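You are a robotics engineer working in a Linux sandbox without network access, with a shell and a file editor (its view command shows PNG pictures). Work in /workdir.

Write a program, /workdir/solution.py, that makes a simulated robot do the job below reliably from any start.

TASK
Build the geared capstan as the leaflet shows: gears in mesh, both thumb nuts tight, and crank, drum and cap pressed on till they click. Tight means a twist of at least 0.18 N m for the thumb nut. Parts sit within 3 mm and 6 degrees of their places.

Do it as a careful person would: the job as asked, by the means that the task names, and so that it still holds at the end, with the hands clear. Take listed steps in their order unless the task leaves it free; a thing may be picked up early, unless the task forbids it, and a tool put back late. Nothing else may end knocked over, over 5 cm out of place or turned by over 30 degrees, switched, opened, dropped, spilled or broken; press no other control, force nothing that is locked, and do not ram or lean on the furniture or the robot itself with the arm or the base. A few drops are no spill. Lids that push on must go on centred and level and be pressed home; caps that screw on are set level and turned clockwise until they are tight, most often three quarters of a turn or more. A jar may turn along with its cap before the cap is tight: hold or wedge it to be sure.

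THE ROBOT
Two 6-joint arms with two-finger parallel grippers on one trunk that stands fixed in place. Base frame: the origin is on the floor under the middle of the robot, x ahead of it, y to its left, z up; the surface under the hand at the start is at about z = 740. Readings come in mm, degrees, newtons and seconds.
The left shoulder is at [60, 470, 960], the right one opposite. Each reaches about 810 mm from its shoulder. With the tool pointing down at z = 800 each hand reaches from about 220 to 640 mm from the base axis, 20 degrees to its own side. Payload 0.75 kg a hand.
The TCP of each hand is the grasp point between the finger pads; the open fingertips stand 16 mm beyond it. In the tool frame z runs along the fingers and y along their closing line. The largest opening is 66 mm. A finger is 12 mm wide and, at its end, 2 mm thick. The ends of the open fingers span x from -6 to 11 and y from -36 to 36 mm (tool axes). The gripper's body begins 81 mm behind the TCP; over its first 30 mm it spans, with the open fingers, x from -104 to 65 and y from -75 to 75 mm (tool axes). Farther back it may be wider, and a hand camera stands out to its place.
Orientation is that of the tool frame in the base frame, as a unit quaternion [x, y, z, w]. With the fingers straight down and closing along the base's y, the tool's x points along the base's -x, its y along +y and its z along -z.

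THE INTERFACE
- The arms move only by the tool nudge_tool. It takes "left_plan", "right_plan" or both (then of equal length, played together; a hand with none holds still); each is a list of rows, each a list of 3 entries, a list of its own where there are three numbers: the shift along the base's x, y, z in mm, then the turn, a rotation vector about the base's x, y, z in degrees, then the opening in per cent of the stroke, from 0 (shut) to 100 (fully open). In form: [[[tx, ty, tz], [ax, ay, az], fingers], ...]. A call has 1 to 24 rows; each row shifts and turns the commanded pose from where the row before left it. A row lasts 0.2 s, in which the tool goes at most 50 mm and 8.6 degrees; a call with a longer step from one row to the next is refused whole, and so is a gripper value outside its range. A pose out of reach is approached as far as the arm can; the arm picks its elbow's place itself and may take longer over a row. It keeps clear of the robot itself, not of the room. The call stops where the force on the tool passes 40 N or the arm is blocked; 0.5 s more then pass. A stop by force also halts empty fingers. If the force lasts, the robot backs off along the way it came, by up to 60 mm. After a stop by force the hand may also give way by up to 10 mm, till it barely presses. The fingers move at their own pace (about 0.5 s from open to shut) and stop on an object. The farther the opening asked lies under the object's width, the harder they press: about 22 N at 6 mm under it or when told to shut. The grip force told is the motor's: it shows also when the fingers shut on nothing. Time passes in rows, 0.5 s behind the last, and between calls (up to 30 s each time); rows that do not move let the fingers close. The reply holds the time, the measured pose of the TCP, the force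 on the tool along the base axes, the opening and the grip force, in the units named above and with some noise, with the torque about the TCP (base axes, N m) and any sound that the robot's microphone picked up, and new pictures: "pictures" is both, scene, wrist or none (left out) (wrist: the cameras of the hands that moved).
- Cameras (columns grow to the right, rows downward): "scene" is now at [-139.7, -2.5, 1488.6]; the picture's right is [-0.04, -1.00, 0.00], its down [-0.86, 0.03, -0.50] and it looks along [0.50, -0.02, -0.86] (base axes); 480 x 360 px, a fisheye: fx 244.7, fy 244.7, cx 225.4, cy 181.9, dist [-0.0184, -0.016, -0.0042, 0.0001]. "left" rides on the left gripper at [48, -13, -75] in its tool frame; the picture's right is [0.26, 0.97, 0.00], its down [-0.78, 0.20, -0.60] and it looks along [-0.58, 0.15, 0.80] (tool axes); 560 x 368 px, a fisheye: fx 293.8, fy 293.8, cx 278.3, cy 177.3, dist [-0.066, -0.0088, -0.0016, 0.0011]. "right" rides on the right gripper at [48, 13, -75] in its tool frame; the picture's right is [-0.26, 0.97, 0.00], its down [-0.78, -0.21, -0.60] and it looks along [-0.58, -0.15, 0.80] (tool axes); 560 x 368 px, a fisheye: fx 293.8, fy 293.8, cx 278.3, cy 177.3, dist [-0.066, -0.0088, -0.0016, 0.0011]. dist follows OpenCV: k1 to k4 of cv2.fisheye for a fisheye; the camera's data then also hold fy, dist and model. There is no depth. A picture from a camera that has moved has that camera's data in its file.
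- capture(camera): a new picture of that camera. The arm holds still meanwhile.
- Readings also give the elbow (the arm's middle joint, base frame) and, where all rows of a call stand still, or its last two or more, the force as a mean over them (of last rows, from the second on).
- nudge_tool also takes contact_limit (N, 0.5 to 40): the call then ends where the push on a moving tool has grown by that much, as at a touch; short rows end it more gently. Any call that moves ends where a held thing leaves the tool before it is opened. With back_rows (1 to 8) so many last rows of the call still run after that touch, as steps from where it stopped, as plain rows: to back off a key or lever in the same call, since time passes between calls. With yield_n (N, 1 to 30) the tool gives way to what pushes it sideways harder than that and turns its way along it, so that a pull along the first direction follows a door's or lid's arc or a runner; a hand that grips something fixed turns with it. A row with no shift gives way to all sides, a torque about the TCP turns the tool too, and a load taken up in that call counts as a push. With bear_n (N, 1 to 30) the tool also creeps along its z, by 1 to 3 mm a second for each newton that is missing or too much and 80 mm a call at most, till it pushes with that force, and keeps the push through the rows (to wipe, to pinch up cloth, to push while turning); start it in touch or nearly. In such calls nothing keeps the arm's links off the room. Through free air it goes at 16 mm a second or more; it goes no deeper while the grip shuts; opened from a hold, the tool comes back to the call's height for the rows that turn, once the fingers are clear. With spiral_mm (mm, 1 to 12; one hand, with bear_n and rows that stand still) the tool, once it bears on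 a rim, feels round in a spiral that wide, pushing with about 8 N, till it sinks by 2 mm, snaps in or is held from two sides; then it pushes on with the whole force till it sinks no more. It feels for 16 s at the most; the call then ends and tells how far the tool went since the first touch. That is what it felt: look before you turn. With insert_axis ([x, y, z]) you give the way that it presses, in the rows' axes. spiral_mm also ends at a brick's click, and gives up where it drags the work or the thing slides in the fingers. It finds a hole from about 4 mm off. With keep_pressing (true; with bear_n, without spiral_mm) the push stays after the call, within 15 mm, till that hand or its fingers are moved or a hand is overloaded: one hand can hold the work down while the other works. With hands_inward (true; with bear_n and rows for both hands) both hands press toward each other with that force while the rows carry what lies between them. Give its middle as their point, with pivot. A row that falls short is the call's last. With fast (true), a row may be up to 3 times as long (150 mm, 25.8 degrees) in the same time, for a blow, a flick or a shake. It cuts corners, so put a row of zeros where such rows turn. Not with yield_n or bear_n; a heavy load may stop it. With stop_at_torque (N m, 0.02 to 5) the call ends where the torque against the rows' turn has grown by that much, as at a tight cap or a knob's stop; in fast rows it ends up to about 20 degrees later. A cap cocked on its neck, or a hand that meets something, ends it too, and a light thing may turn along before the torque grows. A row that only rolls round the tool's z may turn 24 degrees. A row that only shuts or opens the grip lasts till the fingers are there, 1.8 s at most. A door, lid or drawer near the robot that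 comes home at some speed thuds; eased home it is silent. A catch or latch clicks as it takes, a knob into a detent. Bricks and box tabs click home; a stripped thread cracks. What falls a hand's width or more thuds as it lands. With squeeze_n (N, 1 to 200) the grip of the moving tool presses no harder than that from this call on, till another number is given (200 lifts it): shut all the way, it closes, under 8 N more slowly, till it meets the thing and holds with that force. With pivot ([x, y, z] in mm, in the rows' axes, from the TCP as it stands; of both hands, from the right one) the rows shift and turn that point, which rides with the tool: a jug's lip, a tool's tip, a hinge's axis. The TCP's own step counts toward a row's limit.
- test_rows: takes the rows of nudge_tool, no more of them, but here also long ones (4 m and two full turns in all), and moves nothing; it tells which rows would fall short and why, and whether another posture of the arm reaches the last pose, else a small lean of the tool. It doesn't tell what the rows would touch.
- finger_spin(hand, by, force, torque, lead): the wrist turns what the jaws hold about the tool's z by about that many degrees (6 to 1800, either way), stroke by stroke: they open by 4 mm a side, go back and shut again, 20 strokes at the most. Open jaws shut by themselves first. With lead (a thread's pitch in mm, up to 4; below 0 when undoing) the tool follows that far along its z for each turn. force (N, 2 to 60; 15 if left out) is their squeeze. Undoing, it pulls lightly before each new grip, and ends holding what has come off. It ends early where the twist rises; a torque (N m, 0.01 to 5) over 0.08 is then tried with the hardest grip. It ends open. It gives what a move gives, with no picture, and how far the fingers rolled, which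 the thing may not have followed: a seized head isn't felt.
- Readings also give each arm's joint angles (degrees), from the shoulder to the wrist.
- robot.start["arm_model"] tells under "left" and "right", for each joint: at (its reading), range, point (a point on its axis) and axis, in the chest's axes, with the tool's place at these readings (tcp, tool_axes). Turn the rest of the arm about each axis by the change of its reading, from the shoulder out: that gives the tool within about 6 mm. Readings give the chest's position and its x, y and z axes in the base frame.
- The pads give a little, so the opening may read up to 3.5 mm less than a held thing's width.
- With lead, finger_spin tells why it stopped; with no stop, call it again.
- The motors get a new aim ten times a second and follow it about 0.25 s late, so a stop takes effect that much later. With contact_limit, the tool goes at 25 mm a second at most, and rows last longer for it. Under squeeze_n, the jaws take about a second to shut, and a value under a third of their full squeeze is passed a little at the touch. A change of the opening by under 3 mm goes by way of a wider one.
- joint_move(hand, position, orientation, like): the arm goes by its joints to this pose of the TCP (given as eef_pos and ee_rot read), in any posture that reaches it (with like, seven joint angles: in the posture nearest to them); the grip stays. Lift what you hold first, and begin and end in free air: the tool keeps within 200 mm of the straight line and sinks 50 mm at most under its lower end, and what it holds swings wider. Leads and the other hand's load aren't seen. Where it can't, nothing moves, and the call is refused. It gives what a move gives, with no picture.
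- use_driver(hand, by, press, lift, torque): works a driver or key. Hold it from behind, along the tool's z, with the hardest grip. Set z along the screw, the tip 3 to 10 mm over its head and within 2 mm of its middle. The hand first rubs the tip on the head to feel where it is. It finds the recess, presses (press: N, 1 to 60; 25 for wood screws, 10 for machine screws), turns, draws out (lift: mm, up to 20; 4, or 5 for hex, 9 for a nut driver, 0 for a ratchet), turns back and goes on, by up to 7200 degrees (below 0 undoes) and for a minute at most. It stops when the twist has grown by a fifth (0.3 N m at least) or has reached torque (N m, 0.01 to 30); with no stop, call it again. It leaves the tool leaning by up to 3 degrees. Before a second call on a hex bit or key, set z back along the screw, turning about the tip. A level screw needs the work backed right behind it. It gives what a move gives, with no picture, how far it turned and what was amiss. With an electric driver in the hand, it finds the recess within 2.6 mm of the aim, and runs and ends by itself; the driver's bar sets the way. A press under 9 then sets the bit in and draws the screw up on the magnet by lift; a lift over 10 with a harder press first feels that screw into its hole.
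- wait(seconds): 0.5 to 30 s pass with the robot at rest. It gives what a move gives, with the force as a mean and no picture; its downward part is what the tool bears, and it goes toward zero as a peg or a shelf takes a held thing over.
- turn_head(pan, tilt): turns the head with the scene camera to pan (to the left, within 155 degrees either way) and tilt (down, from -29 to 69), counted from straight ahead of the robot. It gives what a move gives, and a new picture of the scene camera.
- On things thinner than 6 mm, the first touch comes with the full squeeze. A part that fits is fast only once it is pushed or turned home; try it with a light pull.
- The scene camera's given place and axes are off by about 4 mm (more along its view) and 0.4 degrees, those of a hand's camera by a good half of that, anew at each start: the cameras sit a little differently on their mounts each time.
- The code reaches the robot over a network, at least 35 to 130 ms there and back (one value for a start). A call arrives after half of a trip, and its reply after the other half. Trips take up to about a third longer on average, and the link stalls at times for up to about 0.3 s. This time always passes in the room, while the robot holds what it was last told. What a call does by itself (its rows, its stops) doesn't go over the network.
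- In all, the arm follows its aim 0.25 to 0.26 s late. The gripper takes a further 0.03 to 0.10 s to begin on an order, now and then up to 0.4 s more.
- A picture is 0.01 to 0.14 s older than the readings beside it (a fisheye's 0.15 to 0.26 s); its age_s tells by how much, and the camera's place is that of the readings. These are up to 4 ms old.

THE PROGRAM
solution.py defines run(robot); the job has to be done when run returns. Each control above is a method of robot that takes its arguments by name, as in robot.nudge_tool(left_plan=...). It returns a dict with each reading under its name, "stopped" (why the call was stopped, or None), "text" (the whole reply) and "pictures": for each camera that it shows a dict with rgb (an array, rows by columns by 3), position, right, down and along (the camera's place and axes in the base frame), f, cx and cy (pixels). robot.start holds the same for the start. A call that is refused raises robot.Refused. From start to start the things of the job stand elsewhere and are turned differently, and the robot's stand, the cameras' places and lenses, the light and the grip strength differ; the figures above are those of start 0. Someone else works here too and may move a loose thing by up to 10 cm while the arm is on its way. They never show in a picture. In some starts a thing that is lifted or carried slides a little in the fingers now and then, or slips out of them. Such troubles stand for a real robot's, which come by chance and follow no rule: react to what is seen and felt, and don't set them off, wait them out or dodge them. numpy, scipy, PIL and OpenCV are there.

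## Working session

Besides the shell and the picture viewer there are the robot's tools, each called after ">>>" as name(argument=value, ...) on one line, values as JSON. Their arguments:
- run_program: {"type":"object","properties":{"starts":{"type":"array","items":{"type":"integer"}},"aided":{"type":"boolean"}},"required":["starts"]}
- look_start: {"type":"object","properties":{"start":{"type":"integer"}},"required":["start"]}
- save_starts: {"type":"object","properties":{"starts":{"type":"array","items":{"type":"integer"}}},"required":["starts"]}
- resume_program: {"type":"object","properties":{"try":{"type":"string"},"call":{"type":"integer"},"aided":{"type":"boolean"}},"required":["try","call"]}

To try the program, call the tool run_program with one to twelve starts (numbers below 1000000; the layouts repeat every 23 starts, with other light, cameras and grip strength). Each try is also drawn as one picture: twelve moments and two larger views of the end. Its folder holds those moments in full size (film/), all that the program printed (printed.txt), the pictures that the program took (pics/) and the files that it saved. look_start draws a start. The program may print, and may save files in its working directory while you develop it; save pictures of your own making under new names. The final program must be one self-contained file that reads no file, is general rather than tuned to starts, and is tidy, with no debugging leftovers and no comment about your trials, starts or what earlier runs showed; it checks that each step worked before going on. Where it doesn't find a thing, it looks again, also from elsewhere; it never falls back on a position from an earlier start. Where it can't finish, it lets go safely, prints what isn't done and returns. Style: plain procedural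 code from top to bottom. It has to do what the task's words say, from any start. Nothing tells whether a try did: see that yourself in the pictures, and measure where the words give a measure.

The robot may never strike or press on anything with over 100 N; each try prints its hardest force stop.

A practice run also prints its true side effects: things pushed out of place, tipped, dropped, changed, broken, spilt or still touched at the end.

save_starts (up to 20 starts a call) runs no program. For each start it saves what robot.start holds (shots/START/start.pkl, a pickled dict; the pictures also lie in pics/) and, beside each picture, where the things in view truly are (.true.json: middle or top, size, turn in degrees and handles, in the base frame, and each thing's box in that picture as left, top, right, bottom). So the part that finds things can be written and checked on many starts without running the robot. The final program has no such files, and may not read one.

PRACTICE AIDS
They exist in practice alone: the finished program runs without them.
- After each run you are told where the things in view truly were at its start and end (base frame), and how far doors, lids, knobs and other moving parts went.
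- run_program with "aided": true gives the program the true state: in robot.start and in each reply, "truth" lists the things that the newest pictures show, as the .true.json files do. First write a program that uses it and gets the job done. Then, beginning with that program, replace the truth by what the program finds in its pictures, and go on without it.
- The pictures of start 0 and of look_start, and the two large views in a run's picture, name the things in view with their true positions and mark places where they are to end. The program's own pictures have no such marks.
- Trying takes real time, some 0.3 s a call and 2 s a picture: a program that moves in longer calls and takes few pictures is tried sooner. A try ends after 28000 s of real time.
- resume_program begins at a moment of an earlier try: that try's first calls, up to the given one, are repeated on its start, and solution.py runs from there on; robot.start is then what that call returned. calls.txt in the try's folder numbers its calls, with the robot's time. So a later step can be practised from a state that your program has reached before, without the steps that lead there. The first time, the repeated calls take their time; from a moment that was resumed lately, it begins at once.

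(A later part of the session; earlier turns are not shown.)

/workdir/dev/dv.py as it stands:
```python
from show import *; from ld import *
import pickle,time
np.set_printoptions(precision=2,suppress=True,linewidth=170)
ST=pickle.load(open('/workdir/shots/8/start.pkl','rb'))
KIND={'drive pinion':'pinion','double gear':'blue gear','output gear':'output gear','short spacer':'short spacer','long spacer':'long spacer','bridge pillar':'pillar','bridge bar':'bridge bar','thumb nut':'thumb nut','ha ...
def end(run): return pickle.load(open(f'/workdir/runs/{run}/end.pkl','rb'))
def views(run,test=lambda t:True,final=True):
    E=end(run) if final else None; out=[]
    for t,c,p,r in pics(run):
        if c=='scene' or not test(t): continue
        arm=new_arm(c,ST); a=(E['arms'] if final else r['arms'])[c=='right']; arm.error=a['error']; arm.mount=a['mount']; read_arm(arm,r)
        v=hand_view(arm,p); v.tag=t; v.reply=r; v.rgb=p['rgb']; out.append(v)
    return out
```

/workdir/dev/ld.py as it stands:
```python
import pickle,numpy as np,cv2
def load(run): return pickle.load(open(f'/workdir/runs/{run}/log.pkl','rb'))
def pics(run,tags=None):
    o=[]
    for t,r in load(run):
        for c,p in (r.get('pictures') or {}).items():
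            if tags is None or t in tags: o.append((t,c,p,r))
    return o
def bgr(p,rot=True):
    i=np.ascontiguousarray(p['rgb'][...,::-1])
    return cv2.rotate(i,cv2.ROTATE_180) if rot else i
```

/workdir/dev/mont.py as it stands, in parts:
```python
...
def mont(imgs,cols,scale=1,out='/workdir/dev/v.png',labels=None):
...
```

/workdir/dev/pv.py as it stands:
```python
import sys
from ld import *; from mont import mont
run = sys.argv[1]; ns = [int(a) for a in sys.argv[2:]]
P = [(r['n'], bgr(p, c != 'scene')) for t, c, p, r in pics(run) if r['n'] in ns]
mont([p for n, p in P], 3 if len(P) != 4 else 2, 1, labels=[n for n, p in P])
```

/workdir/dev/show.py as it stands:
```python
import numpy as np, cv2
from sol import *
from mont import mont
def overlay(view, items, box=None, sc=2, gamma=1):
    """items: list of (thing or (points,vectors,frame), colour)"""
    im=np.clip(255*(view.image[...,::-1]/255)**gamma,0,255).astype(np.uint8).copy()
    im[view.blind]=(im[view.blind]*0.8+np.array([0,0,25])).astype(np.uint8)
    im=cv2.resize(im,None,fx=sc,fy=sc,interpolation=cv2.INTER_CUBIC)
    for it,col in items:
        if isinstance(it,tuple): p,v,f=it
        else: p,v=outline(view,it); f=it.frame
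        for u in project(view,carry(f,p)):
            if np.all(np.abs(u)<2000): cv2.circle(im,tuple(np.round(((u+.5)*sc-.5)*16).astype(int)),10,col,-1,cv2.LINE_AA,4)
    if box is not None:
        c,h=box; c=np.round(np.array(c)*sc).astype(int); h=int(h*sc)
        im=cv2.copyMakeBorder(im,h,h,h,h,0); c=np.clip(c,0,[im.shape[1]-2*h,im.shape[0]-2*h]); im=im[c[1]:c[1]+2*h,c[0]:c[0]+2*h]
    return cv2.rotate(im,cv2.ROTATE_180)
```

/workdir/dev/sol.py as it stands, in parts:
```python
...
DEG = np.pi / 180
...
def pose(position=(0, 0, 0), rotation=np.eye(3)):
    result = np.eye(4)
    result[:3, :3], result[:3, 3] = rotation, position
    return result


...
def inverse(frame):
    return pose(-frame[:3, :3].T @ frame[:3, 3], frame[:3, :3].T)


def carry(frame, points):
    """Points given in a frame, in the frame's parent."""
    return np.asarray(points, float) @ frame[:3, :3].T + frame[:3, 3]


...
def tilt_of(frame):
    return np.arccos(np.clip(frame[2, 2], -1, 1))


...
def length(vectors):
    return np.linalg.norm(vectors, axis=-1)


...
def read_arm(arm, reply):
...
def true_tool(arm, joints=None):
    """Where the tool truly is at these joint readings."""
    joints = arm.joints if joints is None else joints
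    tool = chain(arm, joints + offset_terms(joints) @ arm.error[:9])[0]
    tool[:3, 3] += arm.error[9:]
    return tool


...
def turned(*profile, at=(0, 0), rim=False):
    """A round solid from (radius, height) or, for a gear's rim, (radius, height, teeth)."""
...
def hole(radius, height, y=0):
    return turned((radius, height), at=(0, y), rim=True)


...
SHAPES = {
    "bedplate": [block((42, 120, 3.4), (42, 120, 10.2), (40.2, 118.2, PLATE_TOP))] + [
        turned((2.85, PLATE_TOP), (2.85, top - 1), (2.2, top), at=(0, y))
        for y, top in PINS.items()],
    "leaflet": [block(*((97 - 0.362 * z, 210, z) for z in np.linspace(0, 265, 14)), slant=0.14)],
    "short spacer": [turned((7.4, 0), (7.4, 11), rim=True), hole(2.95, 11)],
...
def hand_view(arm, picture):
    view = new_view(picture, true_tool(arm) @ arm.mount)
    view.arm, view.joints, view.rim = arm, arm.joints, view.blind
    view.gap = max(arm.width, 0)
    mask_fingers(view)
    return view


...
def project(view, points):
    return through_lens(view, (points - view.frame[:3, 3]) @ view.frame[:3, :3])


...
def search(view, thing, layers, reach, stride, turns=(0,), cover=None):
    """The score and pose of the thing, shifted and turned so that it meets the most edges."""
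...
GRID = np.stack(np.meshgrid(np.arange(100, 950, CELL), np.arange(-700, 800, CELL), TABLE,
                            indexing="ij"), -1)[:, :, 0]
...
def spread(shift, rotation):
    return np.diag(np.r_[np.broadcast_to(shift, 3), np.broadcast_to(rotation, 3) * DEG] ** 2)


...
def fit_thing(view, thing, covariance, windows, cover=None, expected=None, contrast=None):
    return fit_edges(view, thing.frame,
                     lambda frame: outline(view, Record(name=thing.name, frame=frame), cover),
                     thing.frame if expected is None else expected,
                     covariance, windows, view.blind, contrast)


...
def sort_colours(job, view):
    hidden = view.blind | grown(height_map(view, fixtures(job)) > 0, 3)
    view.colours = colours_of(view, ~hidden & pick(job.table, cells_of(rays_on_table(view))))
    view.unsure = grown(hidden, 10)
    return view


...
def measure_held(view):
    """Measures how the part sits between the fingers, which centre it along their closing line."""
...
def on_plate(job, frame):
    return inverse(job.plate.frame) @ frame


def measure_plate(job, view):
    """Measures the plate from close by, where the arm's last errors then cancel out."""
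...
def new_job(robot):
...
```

```bash
cd /workdir; sed -n '/\[375\]/,/\[385\]/p' runs/026_start26/notes.txt | cut -c1-200; grep -h "plate " runs/026_start{26,121,136}/notes.txt | grep -v view | sed 's/[][]/ /g' | awk '{n++; for(i=5;i<=10;i++){s[i]+=$i; q[i]+=$i*$i}} END{for(i=5;i<=10;i++) printf "%.2f±%.2f ", s[i]/n, sqrt(q[i]/n-(s[i]/n)^2); print n}'; grep -h " held " runs/026_start{26,121,136}/notes.txt | cut -c1-100 | head -70
```

```text
[375] width 24.8
[378] held thumb nut 0.8 [-0.99  0.36  1.22 -0.33  0.6   1.52]
[378] plate 0.44 451.88 [-1.89  0.65 -0.35  0.06  0.08  0.32]
[378] plate 0.87 335.84 [ -4.76 -20.7    0.82  -0.39   0.03   0.15]
[381] seek t 664.3 [ -3.02 102.39  64.96] F [-4.7, 1.7, 1.3] M [-0.1, -0.03, 0.12] w 24.8  []
[382] nut down t 666.9 [ -1.38 103.09  60.96] F [0.2, 2.4, 9.8] M [0.02, 0.19, 0.09] w 24.7  []
[383] stroke 58.69 58.69 [0.03, 0.1, 0.17] [11.5, -5.3, -3.6] 24.7 [  5.01 102.98  65.95]  [(17.0, 812.0)]
[386] plate 0.98 256.58 [-0.75 -4.28 -0.28 -0.17  0.1  -0.04]
[388] SETBACK the fingers have missed the thumb nut
[392] view plate 0.57 [ 0.31  0.95 -1.63  0.44 -0.59  0.22]
[394] plate 0.91 569.49 [-0.19 -0.91 -0.4   0.13 -0.07 -0.05]
[394] on pin thumb nut 0.14 223.89 [-0.38 -0.27 -1.18]
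[394] on pin thumb nut 0.14 223.89 [-0.38 -0.27 -1.18]
[394] views 128 [('left', array([365., 338., 911.])), ('left', array([300., 256., 911.])), ('left', array([301., 145., 911.])), ('left', array([426., 280., 911.]))]
[402] is thumb nut 0.46 [474.49 249.31]
[404] hover thumb nut 0.84 0.64 [ 0.21 -0.41  0.17]
[409] at grasp thumb nut 0.79 0.73 [-0.13 -0.45  0.4 ] [-0.2   0.22 -0.07 -0.21  0.07  0.82]
[410] width 24.3
[414] held thumb nut 0.8 [-2.08  0.28  2.49 -0.1   0.12  2.4 ]
[414] plate 0.92 442.96 [-0.08 -0.15 -0.31  0.08 -0.08  0.07]
[418] seek t 726.4 [ -0.84 101.33  67.88] F [1.4, 0.5, 7.6] M [0.05, 0.14, -0.12] w 24.3  []
[419] seek t 729.0 [ -1.26 101.19  67.98] F [-5.4, 5.2, 5.5] M [-0.16, -0.13, -0.08] w 24.3  []
[420] seek t 731.7 [-0.58 99.49 62.7 ] F [-1.4, 1.0, 0.3] M [-0.28, -0.3, -0.08] w 24.3  []
[421] nut down t 734.3 [-0.29 99.42 58.91] F [2.2, -2.5, 6.3] M [-0.22, 0.03, 0.04] w 24.3  []
[424] plate 1.0 276.76 [-0.3   0.39  0.24 -0.06  0.13  0.12]
[430] stroke 242.64 183.95 [0.22, 0.32, 0.14] [8.9, -5.5, -0.7] 24.5 [  0.02 100.23  66.88]  [(-146.0, 807.0)]
[433] plate 1.0 263.23 [ 0.38  0.14 -0.04 -0.01  0.07  0.2 ]
[436] stroke 427.22 184.58 [0.1, 0.24, 0.08] [10.5, -7.1, -4.8] 24.7 [-0.01 99.92 64.75]  [(31.0, 807.0)]
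[439] plate 1.0 261.09 [-0.18 -0.17  0.08 -0.05  0.09 -0.12]
[444] stroke 611.82 184.6 [0.14, 0.29, 0.13] [9.9, -6.4, -1.6] 24.8 [-0.57 99.9  64.56]  [(-153.0, 806.0)]
[447] plate 1.0 273.13 [-0.15  0.09  0.04 -0.02  0.09  0.06]
[452] stroke 795.57 183.75 [0.19, 0.24, 0.13] [11.0, -7.1, -5.6] 24.8 [-1.21 99.28 63.18]  [(23.0, 806.0)]
[455] plate 1.0 267.74 [ 0.05  0.13  0.01 -0.01  0.05  0.05]
[462] stroke 978.87 183.29 [0.07, -0.08, 0.09] [11.2, -6.9, -8.6] 24.7 [ -0.68 100.16  62.27]  [(-163.0, 805.0)]
[465] plate 1.0 269.3 [-0.26 -0.21  0.14 -0.04  0.04  0.06]
[469] stroke 1162.24 183.37 [0.05, -0.07, 0.09] [4.4, -2.4, -4.8] 24.5 [ -1.23 100.51  62.11]  [(12.0, 805.0)]
[472] plate 1.0 271.38 [-0.72  0.57 -0.12  0.02  0.07  0.29]
[476] stroke 1346.05 183.81 [-0.08, -0.27, 0.15] [4.8, -2.7, -0.2] 24.3 [ -1.22 100.04  62.89]  [(-172.0, 804.0)]
[479] plate 1.0 268.41 [-0.45  0.19  0.03 -0.02  0.04  0.31]
[482] stroke 1529.77 183.72 [0.15, 0.0, 0.14] [8.6, -5.7, -4.3] 24.3 [ -0.43 100.12  61.73]  [(7.0, 804.0)]
[485] plate 1.0 269.3 [-0.07 -0.08  0.14  0.02  0.02  0.14]
[490] stroke 1713.26 183.49 [0.17, 0.18, 0.1] [11.2, -6.5, -4.5] 24.5 [-0.32 99.94 61.76]  [(-175.0, 803.0)]
[493] plate 1.0 269.73 [-0.05  0.08 -0.09 -0.04 -0.01 -0.1 ]
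[498] stroke 1896.85 183.59 [-0.14, -0.25, 0.17] [7.3, -3.8, 0.4] 24.5 [-0.72 99.78 61.21]  [(5.0, 803.0)]
[501] plate 1.0 276.37 [-0.11 -0.03 -0.   -0.01  0.    0.09]
[503] stroke 2079.84 182.99 [0.12, 0.12, 0.12] [11.5, -6.8, -0.4] 24.7 [ -0.25 100.03  59.73]  [(-177.0, 802.0)]
[506] plate 1.0 274.98 [ 0.07  0.19  0.13 -0.01 -0.03  0.03]
[508] stroke 2205.24 125.4 [0.17, 0.1, 0.12] [9.0, -5.8, 0.0] 24.7 [-0.17 99.96 60.25]  [(58.0, 802.0)]
[511] plate 1.0 271.31 [ 0.22 -0.09 -0.15 -0.01  0.06  0.02]
[516] stroke 2229.11 23.87 [0.14, -0.03, 0.13] [-7.6, 5.6, -1.2] 24.8 [-0.93 99.71 58.96]  [(34.0, 802.0)]
[519] plate 1.0 286.32 [-0.15  0.11 -0.   -0.05 -0.03  0.04]
[523] stroke 2253.59 24.48 [0.1, 0.06, 0.2] [-2.9, 1.7, 1.5] 24.7 [ -0.09 100.25  59.66]  [(13.0, 802.0)]
[526] plate 1.0 277.04 [-0.28  0.17  0.12 -0.02 -0.   -0.02]
[528] stroke 2269.1 15.51 [-0.08, -0.02, -0.3] [2.4, -0.7, 0.5] 24.3 [-0.96 99.41 60.15] stopped in row 4 (left hand): the torque grew by the amount  [(0.0, 802.0)]
[531] plate 1.0 267.07 [ 0.12  0.04 -0.06  0.02 -0.02  0.13]
[534] stroke 2284.11 15.01 [-0.09, -0.01, -0.36] [2.8, -0.4, 1.9] 24.3 [  0.82 101.26  59.97] stopped in row 3 (left hand): the torque grew by the amount  [(0.0, 802.0)]
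[537] plate 1.0 264.96 [-0.13 -0.08  0.12  0.01  0.    0.01]
[543] stroke 2299.13 15.02 [-0.01, -0.2, 0.37] [-4.8, 3.8, -3.8] 24.5 [  0.7  100.98  58.72]  [(0.0, 802.0)]
[546] plate 1.0 271.65 [ 0.02  0.06 -0.11 -0.    0.02 -0.02]
[548] stroke 2315.34 16.21 [0.17, 0.14, 0.42] [-7.0, 2.9, 3.9] 24.5 [ -0.76 100.15  60.25]  [(0.0, 802.0)]
[552] plate 1.0 237.07 [-0.28  0.12  0.1   0.02 -0.01  0.27]
[552] on pin thumb nut 0.9 194.54 [ 0.07  0.47 -1.72]
[552] ===== thumb nut 962.1
[552] checkpoint
[555] hover thumb nut 0.77 0.7 [ 4.35 -3.53 -0.44]
[559] at grasp thumb nut 0.7 0.64 [ 0.56 -1.04 -0.83] [ 0.14  0.66  0.29  0.15 -0.2  -0.21]
[560] width 24.7
[563] held thumb nut 0.8 [-0.53 -0.33  0.71  0.53 -1.39  0.59]
[565] set down thumb nut [269.62 -30.37 737.77] 0.32 1.5
[571] hover thumb nut 0.85 0.78 [-4.88  4.05 -0.86]
[573] hover thumb nut 0.86 0.77 [ 0.05 -0.6  -0.51]
[580] at grasp thumb nut 0.57 0.52 [-0.25  0.38 -0.59] [ 0.73 -0.46 -0.64 -0.27  0.12 -0.11]
[581] width 24.7
[584] held thumb nut 0.75 [-0.8   0.33  1.93 -0.24  1.57  3.67]
[584] plate 0.97 255.01 [-0.17 -0.24 -0.73 -0.03 -0.18 -0.01]
[586] seek t 1020.9 [ -1.9  -99.28  67.08] F [8.7, -10.4, 9.4] M [0.11, 0.16, -0.08] w 24.7  []
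[587] seek t 1023.5 [ -1.44 -99.05  66.98] F [3.5, -3.8, 6.3] M [-0.08, -0.12, -0.09] w 24.7  []
[588] nut down t 1026.1 [  -0.39 -100.88   59.41] F [7.9, -9.7, 3.4] M [0.07, 0.17, 0.08] w 24.5  []
[589] stroke 59.39 59.39 [0.02, -0.11, 0.07] [11.5, -13.8, -2.9] 24.5 [ -0.8  -99.84  64.17]  [(96.0, 810.0)]
[592] plate 0.99 526.92 [ 0.01  0.43 -0.09  0.1  -0.05 -0.2 ]
[599] stroke 243.39 184.01 [-0.06, -0.15, 0.12] [5.8, -7.8, -0.1] 24.8 [  -3.17 -100.34   65.76]  [(-89.0, 807.0)]
[602] plate 0.99 542.21 [-0.94  0.57  0.02  0.06 -0.03 -0.72]
[605] stroke 427.4 184.01 [-0.01, -0.06, 0.13] [6.0, -7.9, -0.6] 24.5 [  -1.43 -100.54   65.35]  [(85.0, 807.0)]
[608] plate 0.99 554.23 [-0.87  0.47  0.16  0.1  -0.03 -0.02]
[612] stroke 611.4 184.0 [0.07, -0.02, 0.15] [14.1, -16.9, -4.4] 24.3 [ -1.74 -99.92  63.32]  [(-99.0, 806.0)]
[615] plate 0.99 531.12 [-1.21  0.26 -0.16 -0.07  0.03 -0.66]
[618] stroke 796.31 184.9 [0.31, 0.04, 0.08] [14.0, -18.5, -3.3] 24.5 [  0.18 -99.66  63.41]  [(77.0, 806.0)]
[621] plate 0.98 558.66 [ 0.27 -0.04 -0.08  0.03 -0.07 -0.2 ]
[626] stroke 980.11 183.8 [-0.14, 0.04, 0.19] [6.4, -8.1, -0.4] 24.5 [  -1.83 -100.95   63.05]  [(-103.0, 805.0)]
[629] plate 0.99 549.65 [-0.69  0.27  0.02 -0.1  -0.02 -0.14]
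[633] stroke 1164.29 184.18 [-0.13, 0.05, 0.14] [4.4, -7.4, -3.3] 24.5 [  -2.99 -100.73   63.88]  [(75.0, 805.0)]
[636] plate 0.99 542.9 [-1.44  0.3   0.2   0.08 -0.01 -0.7 ]
[640] stroke 1348.27 183.98 [0.05, 0.15, 0.18] [6.9, -9.8, -0.2] 24.7 [ -2.57 -99.78  63.03]  [(-107.0, 804.0)]
[643] plate 0.99 548.14 [-1.49  0.09 -0.2  -0.06  0.05 -0.77]
[650] stroke 1532.8 184.54 [-0.14, -0.17, 0.14] [-1.0, 2.0, -0.2] 24.8 [  0.28 -99.65  63.21]  [(69.0, 804.0)]
[653] plate 0.99 556.74 [-0.43  0.52  0.09  0.1  -0.04 -0.12]
[658] stroke 1716.7 183.9 [0.24, 0.31, 0.16] [14.1, -18.3, -4.3] 24.8 [ -1.58 -99.9   61.33]  [(-114.0, 803.0)]
[661] plate 0.99 550.0 [-0.62  0.19  0.12  0.02 -0.02 -0.55]
[665] stroke 1901.02 184.32 [-0.14, -0.21, 0.1] [10.4, -12.2, 0.2] 24.8 [   0.04 -100.5    60.93]  [(61.0, 803.0)]
[668] plate 0.99 550.56 [-0.08 -0.11 -0.26 -0.11 -0.04 -0.03]
[675] stroke 2084.69 183.67 [0.31, 0.25, 0.17] [12.3, -16.4, -4.7] 24.5 [  -2.4  -100.05   58.31]  [(-125.0, 802.0)]
[678] plate 0.99 555.33 [-1.3   0.35  0.25  0.1  -0.01 -0.85]
[683] stroke 2204.86 120.17 [0.21, 0.27, 0.14] [12.6, -15.9, -0.6] 24.3 [ -0.34 -99.85  60.  ]  [(114.0, 802.0)]
[686] plate 0.99 542.49 [-0.21  0.03 -0.23 -0.07 -0.02 -0.1 ]
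[689] stroke 2229.11 24.25 [-0.05, 0.11, 0.13] [-10.3, 12.1, 0.9] 24.3 [  -0.23 -100.46   60.12]  [(90.0, 802.0)]
[692] plate 0.99 543.11 [-0.05 -0.01 -0.06 -0.   -0.04 -0.09]
[699] stroke 2253.03 23.92 [-0.11, 0.17, 0.2] [-5.3, 5.3, 2.7] 24.5 [  -1.8  -100.57   62.22]  [(65.0, 802.0)]
[702] plate 0.99 529.02 [-0.26  0.17  0.05 -0.03 -0.04 -0.18]
[709] stroke 2270.67 17.65 [0.1, 0.12, -0.22] [2.0, -1.2, 1.4] 24.8 [  -0.27 -100.25   60.63] stopped in row 3 (left hand): the torque grew by the amount  [(47.0, 802.0)]
[712] plate 0.99 534.97 [-0.45 -0.04  0.08 -0.03 -0.04  0.07]
[714] stroke 2277.9 7.23 [-0.01, 0.06, -0.37] [2.6, -2.9, 1.2] 24.3 [  1.77 -98.81  59.28] stopped in row 3 (left hand): the torque grew by the amount  [(47.0, 802.0)]
[717] plate 0.98 534.13 [ 0.34  0.11  0.03  0.05 -0.06 -0.09]
[721] stroke 2293.12 15.22 [-0.16, -0.08, 0.52] [-11.0, 13.3, 2.5] 24.5 [   0.02 -100.17   60.66]  [(43.0, 802.0)]
[724] plate 0.99 520.95 [-0.28  0.22 -0.06 -0.02 -0.04  0.06]
[729] stroke 2308.22 15.09 [-0.15, 0.01, 0.51] [-9.7, 11.2, 1.8] 24.5 [  2.27 -99.1   61.22]  [(43.0, 802.0)]
[733] plate 1.0 485.15 [ 0.42 -0.27  0.25 -0.11 -0.04 -0.12]
[733] on pin thumb nut 0.75 220.83 [ 0.82  0.14 -0.25]
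[733] ===== crank 1265.8
[733] checkpoint
[736] hover crank 0.95 0.76 [7.16 6.82 1.08]
[738] hover crank 0.95 0.72 [ 0.02 -0.07  1.06]
[743] at grasp crank 0.83 0.59 [0.23 0.64 1.05] [ 0.44  0.47  0.73  0.07 -0.05 -0.39]
[744] width 38.8
[747] held crank 0.86 [-0.89  0.07 -1.38 -0.33  0.84  1.14]
[752] set down crank [293.18 -21.3  740.91] 0.2 5
[758] hover crank 0.95 0.81 [-2.61  2.02  0.16]
[762] at grasp crank 0.89 0.75 [-0.35 -0.03 -0.26] [-0.58 -0.26 -0.38 -0.2  -0.12  0.31]
[763] width 38.9
[766] held crank 0.86 [-0.43 -0.07  0.14  0.05  0.67  0.48]
[766] plate 0.98 374.16 [-0.18 -0.57  0.    0.09  0.06  0.04]
[768] seek t 1328.3 [-1.03 55.14 60.7 ] F [-2.0, 2.2, 1.9] M [-0.19, -0.13, -0.09] w 38.9  []
[769] press t 1330.9 [-0.41 55.25 57.4 ] F [7.3, -5.6, 5.2] M [-0.17, -0.22, -0.03] w 38.9  ['heard: snap']
[773] plate 0.98 496.04 [-0.05  0.08 -0.12  0.19 -0.04  0.  ]
[773] on pin crank 0.91 330.15 [0.01 0.92 0.38]
[773] ===== drum 1335.2
[773] checkpoint
[776] hover drum 0.93 0.92 [ 6.85 -0.5   1.08]
[778] hover drum 0.89 0.88 [-0.02 -0.16  0.95]
[782] at grasp drum 0.89 0.88 [-0.18  0.61  2.2 ] [ 0.24 -0.31 -0.3  -0.23  0.07  0.19]
[783] width 30.4
[787] held drum 0.91 [ 0.2   0.2  -1.02  0.05 -0.26  1.38]
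[792] set down drum [249.74 -40.32 741.68] 0.08 5
[800] hover drum 0.98 0.93 [-3.77  4.05  0.4 ]
[807] at grasp drum 0.94 0.92 [ 0.13 -0.33 -0.04] [-0.3  -0.32  0.69  0.21 -0.1   0.17]
[808] width 32.3
[811] held drum 0.68 [-0.47 -0.1   0.14  0.27  0.38 -0.09]
[811] plate 1.0 208.38 [-0.47 -0.29  0.15 -0.1   0.04 -0.05]
[815] seek t 1410.9 [ -0.66 -51.74  59.44] F [1.3, -2.0, 3.5] M [-0.04, 0.13, 0.09] w 32.3  []
[816] press t 1413.5 [  0.25 -51.08  57.03] F [6.3, -7.7, 5.3] M [-0.15, -0.22, 0.06] w 32.3  ['heard: snap']
[820] plate 0.99 304.95 [ 0.21  0.99  0.21 -0.06  0.01  0.12]
[820] on pin drum 0.85 391.96 [ 0.25 -0.15  0.58]
[820] ===== cap 1417.9
[820] checkpoint
[823] hover cap 0.39 0.35 [ 3.22  3.74 -0.04]
[827] at grasp cap 0.76 0.68 [ 0.4 -1.4  0.4] [ 0.43  1.12 -0.3  -0.1  -0.2  -0.15]
[828] width 20.7
[831] held cap 0.52 [-2.55  0.11  3.8   0.04 -2.56 -1.61]
[833] set down cap [301.46  -9.79 736.28] 0.22 1.5
[839] hover cap 0.49 0.44 [-5.47  0.39 -0.21]
[842] at grasp cap 0.73 0.65 [ 0.13 -0.19 -0.33] [-0.05  0.18 -0.36  0.18 -0.    0.09]
[843] width 20.6
[846] held cap 0.89 [-0.39  0.03  0.97  0.   -0.18  0.12]
[846] plate 1.0 236.32 [-0.09 -0.39  0.11 -0.1   0.02 -0.04]
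[852] seek t 1473.3 [ -1.75 -52.78  96.71] F [-1.8, 0.7, 3.8] M [0.04, -0.06, 0.07] w 20.6  []
[853] press t 1475.9 [ -1.07 -51.05  94.81] F [1.8, -1.0, 7.9] M [-0.2, -0.23, -0.04] w 20.6  ['heard: snap']
[857] plate 0.99 288.09 [ 0.12  0.51 -0.02 -0.09 -0.01 -0.11]
[857] on pin cap 0.75 150.47 [ 0.44 -0.08  1.74]
-0.18±0.54 -0.11±1.58 -0.01±0.26 -0.00±0.08 0.00±0.06 -0.04±0.21 187
[94] held short spacer 0.86 [-0.15  0.1  -0.47 -0.13  0.74  0.38]
[118] held long spacer 0.66 [ 0.33 -0.08 -0.91 -0.27 -1.05 -0.41]
[141] held pinion 0.87 [-1.02 -0.07  0.35  0.2  -0.13  7.96]
[167] held blue gear 0.67 [ 0.46 -0.01  0.07 -0.25 -0.21 -0.04]
[187] held yellow gear 0.65 [-0.07 -0.13  0.14  0.35  0.32  0.13]
[202] held yellow gear 0.66 [ 0.06 -0.04 -0.34 -0.01 -0.22 -4.26]
[248] held output gear 0.8 [ 0.4   0.06 -0.33  0.18  0.01  0.11]
[268] held output gear 0.88 [-0.01 -0.08  0.08 -0.28 -0.66  0.07]
[289] held pillar 0.81 [-0.37  0.04 -0.4  -0.24 -0.39 -0.14]
[314] held pillar 0.82 [-0.23  0.03  0.13 -0.16 -0.08 -0.04]
[338] held bridge bar 0.89 [ 0.41  0.03  0.12  0.02 -0.37 -0.2 ]
[378] held thumb nut 0.8 [-0.99  0.36  1.22 -0.33  0.6   1.52]
[414] held thumb nut 0.8 [-2.08  0.28  2.49 -0.1   0.12  2.4 ]
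[563] held thumb nut 0.8 [-0.53 -0.33  0.71  0.53 -1.39  0.59]
[584] held thumb nut 0.75 [-0.8   0.33  1.93 -0.24  1.57  3.67]
[747] held crank 0.86 [-0.89  0.07 -1.38 -0.33  0.84  1.14]
[766] held crank 0.86 [-0.43 -0.07  0.14  0.05  0.67  0.48]
[787] held drum 0.91 [ 0.2   0.2  -1.02  0.05 -0.26  1.38]
[811] held drum 0.68 [-0.47 -0.1   0.14  0.27  0.38 -0.09]
[831] held cap 0.52 [-2.55  0.11  3.8   0.04 -2.56 -1.61]
[846] held cap 0.89 [-0.39  0.03  0.97  0.   -0.18  0.12]
[96] held short spacer 0.82 [-0.23 -0.03  0.01 -0.11  2.18 -0.09]
[127] held long spacer 0.65 [-0.18 -0.08  0.5  -0.02 -0.53 -0.33]
[148] held pinion 0.94 [ 0.13 -0.07  0.21 -0.18  0.24 -0.26]
[169] held blue gear 0.66 [ 0.07 -0.19 -0.7   0.28  0.13 -0.44]
[199] held yellow gear 0.55 [ 0.87 -0.16 -0.47  0.47  0.48  0.57]
[218] held yellow gear 0.68 [ 0.11 -0.13 -0.78  0.1  -0.36  0.61]
[244] held output gear 0.82 [ 1.38  0.01 -0.98  0.38  0.1   0.08]
[260] held output gear 0.84 [ 0.07 -0.14 -0.13 -0.27 -0.64  0.04]
[276] held pillar 0.66 [-0.14 -0.08  0.37 -0.11  0.32 -0.17]
[304] held pillar 0.74 [-0.12 -0.07 -0.06 -0.1  -1.16 -0.15]
[319] held pillar 0.62 [-0.3  -0.21  0.06  0.2  -0.19 -0.52]
[343] held bridge bar 0.92 [ 0.07  0.09 -0.03 -0.2   0.3  -0.03]
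[373] held thumb nut 0.66 [-1.75 -0.96  0.38  0.02  7.7  -1.87]
[388] held thumb nut 0.72 [-2.06  0.22  2.44 -0.11  0.34  3.25]
[511] held thumb nut 0.78 [ 0.77 -0.53 -0.07  0.2   1.11  0.69]
[528] held thumb nut 0.74 [-1.57  0.26  2.1  -0.05  1.07  1.93]
[658] held crank 0.82 [ 2.   -0.18  0.42 -0.56  4.51 -1.13]
[675] held crank 0.82 [ 0.36 -0.14 -0.01  0.24  0.86  0.24]
[696] held drum 0.92 [ 0.05  0.16 -0.08 -0.08 -0.26  0.47]
[713] held drum 0.82 [-0.52 -0.21  1.15  0.04 -0.38 -1.68]
[738] held cap 1.0 [-1.52 -0.03 -1.8   0.   -0.79 -0.27]
[755] held cap 0.83 [ 0.61  0.06  0.55  0.02 -0.04  0.16]
[99] held short spacer 0.88 [-0.46  0.07 -0.38 -0.02 -0.97  0.25]
[122] held long spacer 0.64 [ 0.2   0.05 -0.55  0.19  0.55  0.26]
[144] held pinion 0.81 [-0.42 -0.1   0.33 -0.02  0.05  0.58]
[162] held blue gear 0.69 [-1.22 -0.14  0.18  0.32 -0.23 -0.2 ]
[177] held blue gear 0.65 [-0.62 -0.07 -0.18 -0.09 -0.52 -0.19]
[210] held yellow gear 0.64 [-1.14  0.07  3.67 -0.7  -0.86 -0.72]
[226] held yellow gear 0.67 [ 0.18 -0.04 -0.51 -0.1  -0.25  0.08]
[246] held output gear 0.9 [ 0.24  0.13 -0.5  -0.92  0.3   0.24]
[264] held output gear 0.88 [-0.44 -0.05 -0.15 -0.66 -0.71 -0.28]
[282] held pillar 0.79 [ 1.22 -0.1   0.04  0.03  0.24 -0.17]
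[311] held pillar 0.8 [ 0.3  -0.07  0.06 -0.06  0.   -0.17]
[331] held bridge bar 0.95 [-0.    0.15  0.18 -0.28 -0.16 -0.12]
[354] held thumb nut 0.68 [-3.69 -0.64  5.72 -0.23  2.21 -4.94]
[369] held thumb nut 0.82 [-1.22  0.25  1.63 -0.44  0.15  0.62]
[497] held thumb nut 0.58 [-1.12  0.51  2.11 -0.05  3.04  1.72]
[515] held thumb nut 0.76 [-0.52  0.39  1.72 -0.29  2.99  1.34]
[651] held crank 0.89 [ 1.25  0.19  0.5  -0.26  1.32  0.41]
[666] held crank 0.86 [-0.37 -0.11  0.04  0.42  0.87  0.46]
[684] held drum 0.9 [ 0.26  0.57 -0.07 -0.84  0.2  -0.16]
[701] held drum 0.8 [ 0.4  -1.16 -0.87  1.65  0.34 -2.59]
[720] held cap 0.93 [ 0.13  0.04  0.67 -0.02 -0.07 -0.07]
```

```bash
cd /workdir/dev; cat > nt.py <<'E'
from dv import *
import re, sys, glob, os
for pat in sys.argv[1:]:
  for d in sorted(glob.glob('/workdir/runs/' + pat)):
    run = os.path.basename(d); L = {r['n']: (t, r) for t, r in load(run)}; out = []; last = None
    for line in open(d + '/notes.txt'):
        m = re.match(r'\[(\d+)\] stroke (\S+) (\S+)', line)
        if m:
            n = int(m[1]); t, r = L[n]; y = re.search(r'\[\((\S+),', line); y = float(y[1]) if y else np.nan
            if float(m[2]) > 2090:
                out.append('%s%.0f/%.0f%s M%.2f' % ('| ' if last[0] <= 2090 else '', float(m[3]), (last[1] - y + 20) % 360 - 20, '*%.2f' % r['arguments']['stop_at_torque'] if r['stopped'] else '', r['left_moment'][2])); g = r['left_grip_force']
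            last = float(m[2]), y
    if out: print(run, 'grip', g, '  '.join(out))
E
python3 nt.py '026_*' '024_*' '023_*'; python3 pv.py 026_start26 362 378 386 392; grep "view plate" ../runs/026_start26/notes.txt
```

```text
[77] view plate 0.94 [-2.08  0.52  0.34 -0.09 -0.02  1.49]
[223] view plate 0.81 [-0.54  0.69  0.1   0.04  0.15 -0.08]
[362] view plate 0.59 [  5.03  24.82  -6.71  -2.63 -13.7   -0.37]
[392] view plate 0.57 [ 0.31  0.95 -1.63  0.44 -0.59  0.22]Traceback (most recent call last):
  File "/workdir/dev/nt.py", line 1, in <module>
    from dv import *
  File "/workdir/dev/dv.py", line 1, in <module>
    from show import *; from ld import *
    ^^^^^^^^^^^^^^^^^^
  File "/workdir/dev/show.py", line 2, in <module>
    from sol import *
  File "/workdir/dev/sol.py", line 13, in <module>
    from scipy.optimize import least_squares
    from ._optimize import *
    from scipy.linalg import cholesky, issymmetric, LinAlgError
    from ._cythonized_array_utils import *
  File "scipy/linalg/_cythonized_array_utils.pyx", line 11, in init scipy.linalg._cythonized_array_utils
    from scipy._lib._array_api import (Array, array_namespace, is_lazy_array,
                                       is_numpy, is_marray, xp_result_device,
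                                       xp_size, xp_result_type)
    from scipy._lib.array_api_compat import (
    ...<11 lines>...
    )
    from numpy import *  # noqa: F403  # pyright: ignore[reportWildcardImportFromLibrary]
    ^^^^^^^^^^^^^^^^^^^
  File "<frozen importlib._bootstrap>", line 1418, in _handle_fromlist
  File "<frozen importlib._bootstrap>", line 1420, in _handle_fromlist
    import numpy.testing as testing
    from ._private import extbuild
    import pathlib
    from ._local import *
    import ntpath
  File "<frozen importlib._bootstrap>", line 1360, in _find_and_load
  File "<frozen importlib._bootstrap>", line 1331, in _find_and_load_unlocked
  File "<frozen importlib._bootstrap>", line 935, in _load_unlocked
  File "<frozen importlib._bootstrap>", line 1176, in exec_module
  File "<frozen ntpath>", line 172, in <module>
  File "/workdir/dev/nt.py", line 5, in <module>
    run = os.path.basename(d); L = {r['n']: (t, r) for t, r in load(run)}; out = []; last = None
                                                               ^^^^
NameError: name 'load' is not defined. Did you mean: 'float'?
```

View /workdir/dev/v.png

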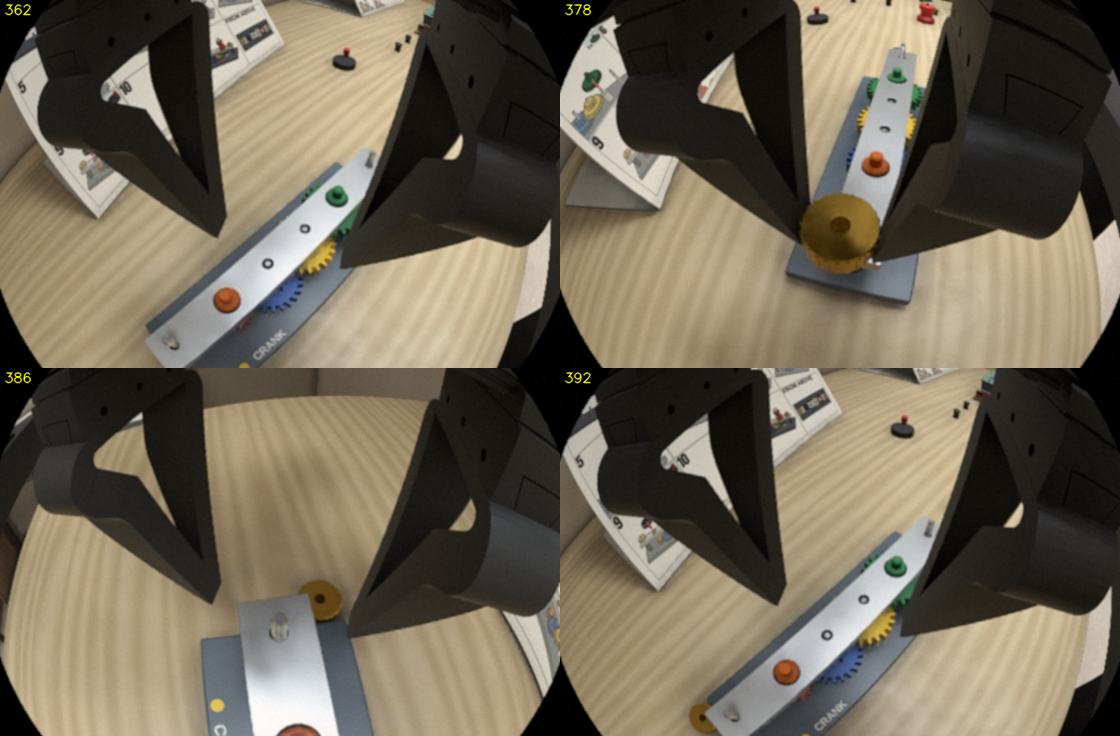

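```bash
cd /workdir/dev; mv nt.py nips.py; rm -rf __pycache__/nt.*; python3 nips.py '026_*' '024_*' '023_*'
cat > rp.py <<'E'
from dv import *
import re, glob, os
def notes(run):
    N = {}
    for line in open(f'/workdir/runs/{run}/notes.txt'):
        m = re.match(r'\[(\d+)\] (.*)', line)
        if m: N.setdefault(int(m[1]), []).append(m[2])
    return N
class FakeRobot: start = ST
def jobs(run, test):
    """(job, view, notes, reply) as they stood when each hand picture came in"""
    N = notes(run); E = load(run)
    for t, r in E:
        for c, p in (r.get('pictures') or {}).items():
            if c == 'scene' or not test(t, ' ; '.join(N.get(r['n'], []))) or not r.get('things'): continue
            job = new_job(FakeRobot); job.note = lambda *a: None; job.table = np.ones(GRID.shape[:2], bool)
            for th, (name, frame, seat) in zip(job.things, r['things']): th.frame, th.seat = frame, seat
            for arm, a in zip(job.arms, r['arms']):
                arm.error, arm.mount = a['error'], a['mount']; read_arm(arm, r)
                if a['held']:
                    arm.held = min((th for th in job.parts if th.name == a['held'] and th.frame is not None), key=lambda th: length(th.frame[:3, 3] - true_tool(arm)[:3, 3]))
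                    arm.grip = inverse(true_tool(arm)) @ arm.held.frame
            v = hand_view(job.arms[c == 'right'], p); v.n = r['n']; v.tag = t
            yield job, v, N.get(r['n'], []), r
def runs(*pats): return [os.path.basename(d) for p in pats for d in sorted(glob.glob('/workdir/runs/' + p))]
E
cat > q.py <<'E'
from rp import *
ims = []
for run in runs('026_start26', '026_start121', '026_start136'):
    for job, v, N, r in jobs(run, lambda t, n: 'held thumb' in n and 'plate' in n):
        part = v.arm.held; fit = measure_held(v)
        c = project(v, carry(part.frame, [0, 0, 7]))
        ims.append(overlay(v, [(part, (0, 255, 0)), (Record(name=part.name, frame=fit.frame), (255, 0, 255))], (c, 62), 4, 0.6))
mont(ims[:6], 3)
E
python3 q.py
```

```text
026_start121 grip 25.0 | 96/91*0.14 M-0.30  10/2*0.14 M-0.33  15/2 M0.42  15/0 M0.38  | 117/106*0.14 M-0.23  3/0*0.14 M-0.21  16/0 M0.25  15/1 M0.28
026_start136 grip 32.0 | 99/94*0.14 M-0.35  13/2*0.14 M-0.32  15/2 M0.40  15/1 M0.31  | 121/110*0.14 M-0.33  5/4*0.14 M-0.44  14/3 M0.62  15/0 M0.46
026_start26 grip 33.3 | 125/125 M0.12  24/24 M0.13  24/21 M0.20  16/13*0.14 M-0.30  15/0*0.14 M-0.36  15/0 M0.37  16/0 M0.42  | 120/121 M0.14  24/24 M0.13  24/25 M0.20  18/18*0.14 M-0.22  7/0*0.14 M-0.37  15/4 M0.52  15/0 M0.51
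024_start24 grip 24.1 | 100/96*0.14 M-0.32  18/5*0.14 M-0.24  16/0 M0.31  15/0 M0.23  | 107/110*0.14 M-0.29  22/2*0.14 M-0.20  16/0 M0.20  16/0 M0.18
023_start24 grip 18.8 | 184/nan M0.18  103/nan*0.17 M-0.33  56/nan M0.24  20/nan*0.17 M-0.22  55/nan M0.44  69/nan*0.17 M-0.22  30/nan*0.26 M-0.55  53/nan*0.26 M-0.14  | 184/nan M0.13  80/nan*0.17 M-0.29  56/nan M0.27  2/nan*0.17 M-0.26  56/nan M0.35  6/nan*0.17 M-0.22  56/nan M0.29  119/nan*0.17 M-0.05
023_start26 grip 32.8 | 183/nan M0.16
023_start29 grip 25.8 | 86/nan*0.17 M-0.32  42/nan*0.26 M-0.55  44/nan*0.26 M-0.33  | 183/nan M0.16  83/nan*0.17 M-0.28  31/nan*0.26 M-0.20  56/nan M0.33  92/nan*0.17 M-0.13  56/nan M0.11  4/nan*0.17 M-0.25  56/nan M0.06  7/nan*0.17 M-0.30  33/nan*0.26 M-0.12  26/nan*0.26 M-0.09
023_start34 grip 19.7 | 183/nan M0.13  131/nan*0.17 M-0.24  56/nan M0.33  15/nan*0.17 M-0.25  55/nan M0.22  49/nan*0.17 M-0.38  52/nan*0.26 M-0.56  25/nan*0.26 M-0.59  | 184/nan M0.16  183/nan M0.32  27/nan*0.17 M-0.22  56/nan M0.10  29/nan*0.17 M-0.18  56/nan M0.08  31/nan*0.17 M-0.12  27/nan*0.26 M-0.11  22/nan*0.26 M-0.13
```

View /workdir/dev/v.png

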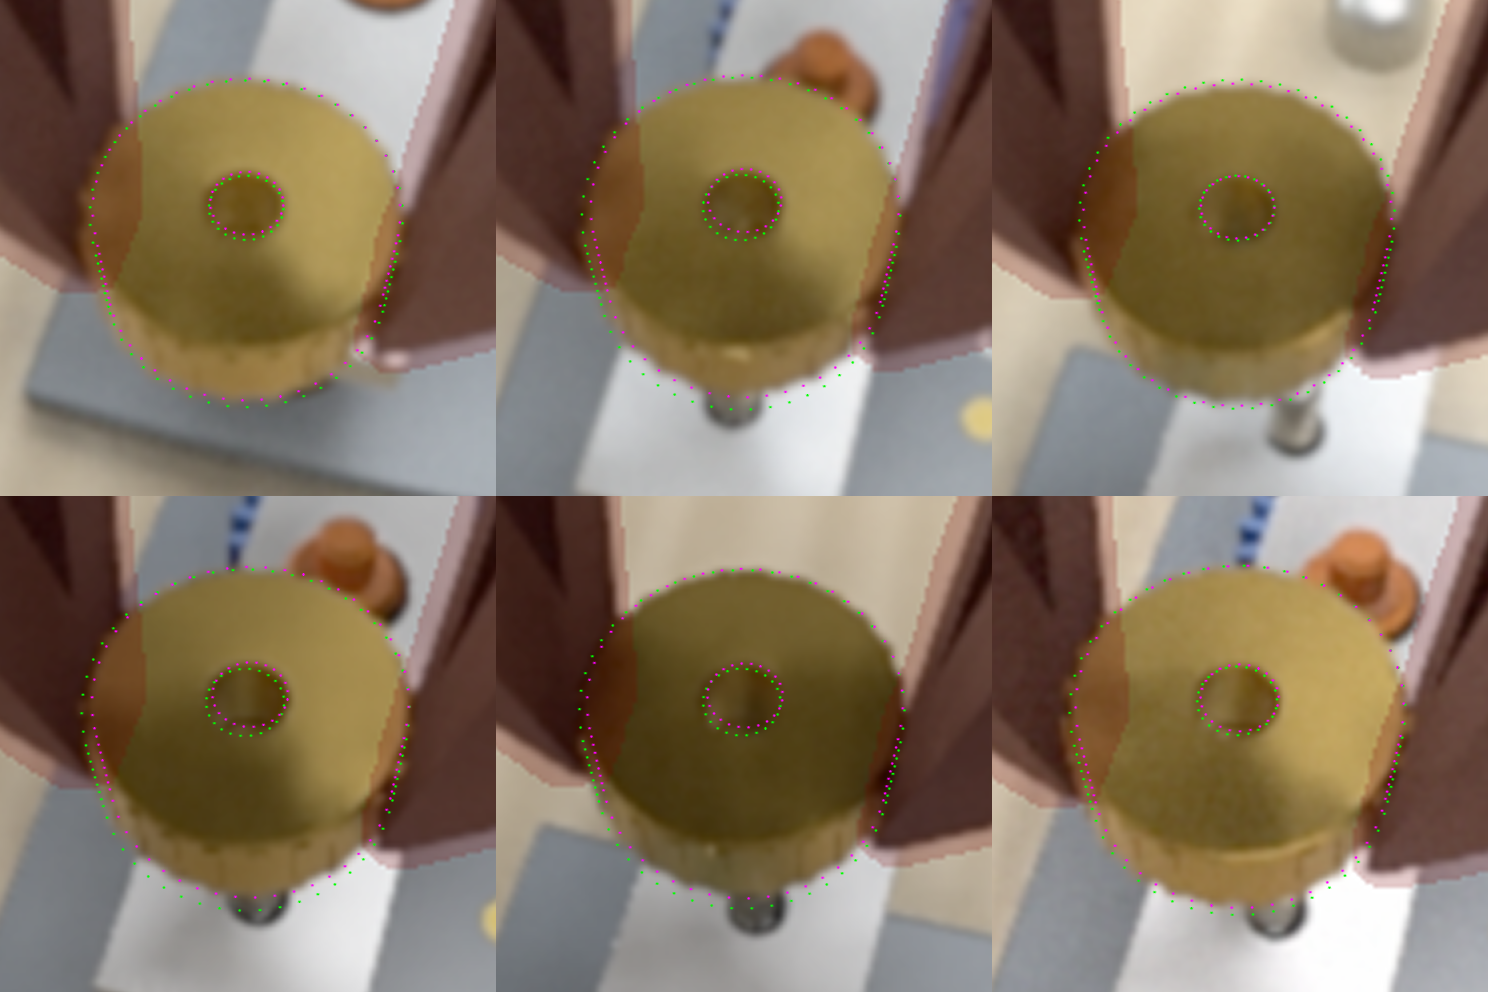

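```bash
cd /workdir/dev; cat > nutp.py <<'E'
from rp import *
import sol
R = runs('026_start26', '026_start121', '026_start136', '024_*')
held = [(j, v) for run in R for j, v, N, r in jobs(run, lambda t, n: 'held thumb' in n)]
pin = [(j, v) for run in R for j, v, N, r in jobs(run, lambda t, n: 'on pin thumb' in n and 'thumb nut 0.1' not in n)]
gr = [(j, sort_colours(j, v)) for run in R for j, v, N, r in jobs(run, lambda t, n: 'at grasp thumb' in n)]
for j, v in pin: measure_plate(j, v)
print(len(held), len(pin), len(gr))
def nearest(j, v): return min((p for p in j.parts if p.name == 'thumb nut' and p.frame is not None), key=lambda p: length(p.frame[:3, 3] - true_tool(v.arm)[:3, 3]))
def test(label, shape):
    sol.SHAPES['thumb nut'] = shape
    H = []
    for j, v in held:
        f = measure_held(v); H.append(np.r_[f.found, (inverse(true_tool(v.arm)) @ f.frame - v.arm.grip)[:3, 3], f.swell])
    P = []
    for j, v in pin:
        p = nearest(j, v); y = p.seat[1, 3]
        f = fit_thing(v, Record(name=p.name, frame=j.plate.frame @ pose((0, y, 55))), spread((0.6, 0.6, 3), (0.7, 0.7, 4)), (3, 2, 1.5))
        P.append(np.r_[f.found, on_plate(j, f.frame)[:3, 3] - [0, y, 55], f.swell])
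    G = []
    for j, v in gr:
        p = nearest(j, v); f = fit_thing(v, p, spread((4, 4, 3), (0.3, 0.3, 4)), (3, 2, 1.5))
        G.append(np.r_[f.found, f.frame[2, 3] - 740, f.swell])
    print(label, 'held', np.median(H, 0), 'sd', np.std(H, 0)[[1, 3]], 'pin', np.median(P, 0), 'grasp', np.median(G, 0))
test('old', SHAPES['thumb nut'])
for r in (12.6, 12.9):
  for zb in (1.5, 3, 4):
    for rim in (False, True):
        test(f'{r} {zb} {rim}', [turned((r - zb, 0), (r, zb), (r, 13.8), rim=rim), hole(2.95, 13.8)])
E
python3 nutp.py
cat > q.py <<'E'
from rp import *
ims = []
for run in runs('026_start121', '026_start136', '024_*'):
    for job, v, N, r in jobs(run, lambda t, n: 'held thumb' in n and 'plate' not in n or 'at grasp thumb' in n):
        if tilt_of(true_tool(v.arm)) < 165 * DEG:
            part = min((p for p in job.parts if p.name == 'thumb nut' and p.frame is not None), key=lambda p: length(p.frame[:3, 3] - true_tool(v.arm)[:3, 3]))
            ims.append(overlay(v, [], (project(v, carry(part.frame, [0, 0, 7])), 55), 4, 0.7))
mont(ims[:8], 4)
E
python3 q.py
```

```text
16 8 18
old held [ 0.77 -1.22  0.26  1.82 -0.16] sd [0.95 1.22] pin [ 0.79  0.1   0.47 -1.31 -0.07] grasp [ 0.69 -1.8   0.07]
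12.6 1.5 False held [ 0.78 -0.55 -0.06  0.17 -0.02] sd [1.14 1.37] pin [ 0.77 -0.07 -0.11  0.47  0.14] grasp [ 0.72 -0.21  0.1 ]
12.6 1.5 True held [ 0.71 -0.83 -0.03  0.27  0.09] sd [1.26 1.76] pin [ 0.64 -0.08 -0.17  0.4   0.19] grasp [ 0.73 -0.35  0.23]
12.6 3 False held [ 0.85  0.47 -0.11 -0.84  0.14] sd [1.02 1.29] pin [ 0.8  -0.11 -0.58  1.23  0.25] grasp [0.78 0.43 0.24]
12.6 3 True held [ 0.8   0.09 -0.09 -0.59  0.24] sd [1.23 1.63] pin [ 0.74 -0.13 -0.61  1.44  0.26] grasp [0.76 0.34 0.21]
12.6 4 False held [ 0.87  0.93 -0.21 -1.58  0.28] sd [1.14 1.44] pin [ 0.87 -0.13 -0.89  1.89  0.33] grasp [0.77 1.17 0.14]
12.6 4 True held [ 0.84  0.96 -0.24 -1.44  0.3 ] sd [1.13 1.46] pin [ 0.79 -0.15 -0.95  2.13  0.33] grasp [0.69 0.94 0.22]
12.9 1.5 False held [ 0.8  -0.78  0.13  1.26 -0.14] sd [1.17 1.58] pin [ 0.76  0.03  0.24 -1.   -0.08] grasp [ 0.68 -1.39  0.09]
12.9 1.5 True held [ 0.71 -1.4   0.07  1.44 -0.05] sd [1.25 1.79] pin [ 0.64 -0.   -0.01 -0.28  0.05] grasp [ 0.66 -1.4   0.17]
12.9 3 False held [ 0.84 -0.04  0.02  0.16  0.04] sd [0.94 1.17] pin [ 0.8  -0.01 -0.07 -0.29  0.06] grasp [ 0.77 -1.12  0.21]
12.9 3 True held [ 0.79 -0.51 -0.02  0.6   0.04] sd [1.14 1.49] pin [ 0.74 -0.02 -0.17  0.18  0.07] grasp [ 0.68 -0.92  0.12]
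12.9 4 False held [ 0.85  0.38 -0.05 -0.42  0.16] sd [1.05 1.39] pin [ 0.86 -0.03 -0.37  0.2   0.14] grasp [ 0.75 -0.25  0.1 ]
12.9 4 True held [ 0.83  0.39 -0.07 -0.27  0.16] sd [1.07 1.37] pin [ 0.78 -0.03 -0.43  0.36  0.14] grasp [ 0.69 -0.45  0.11]
```

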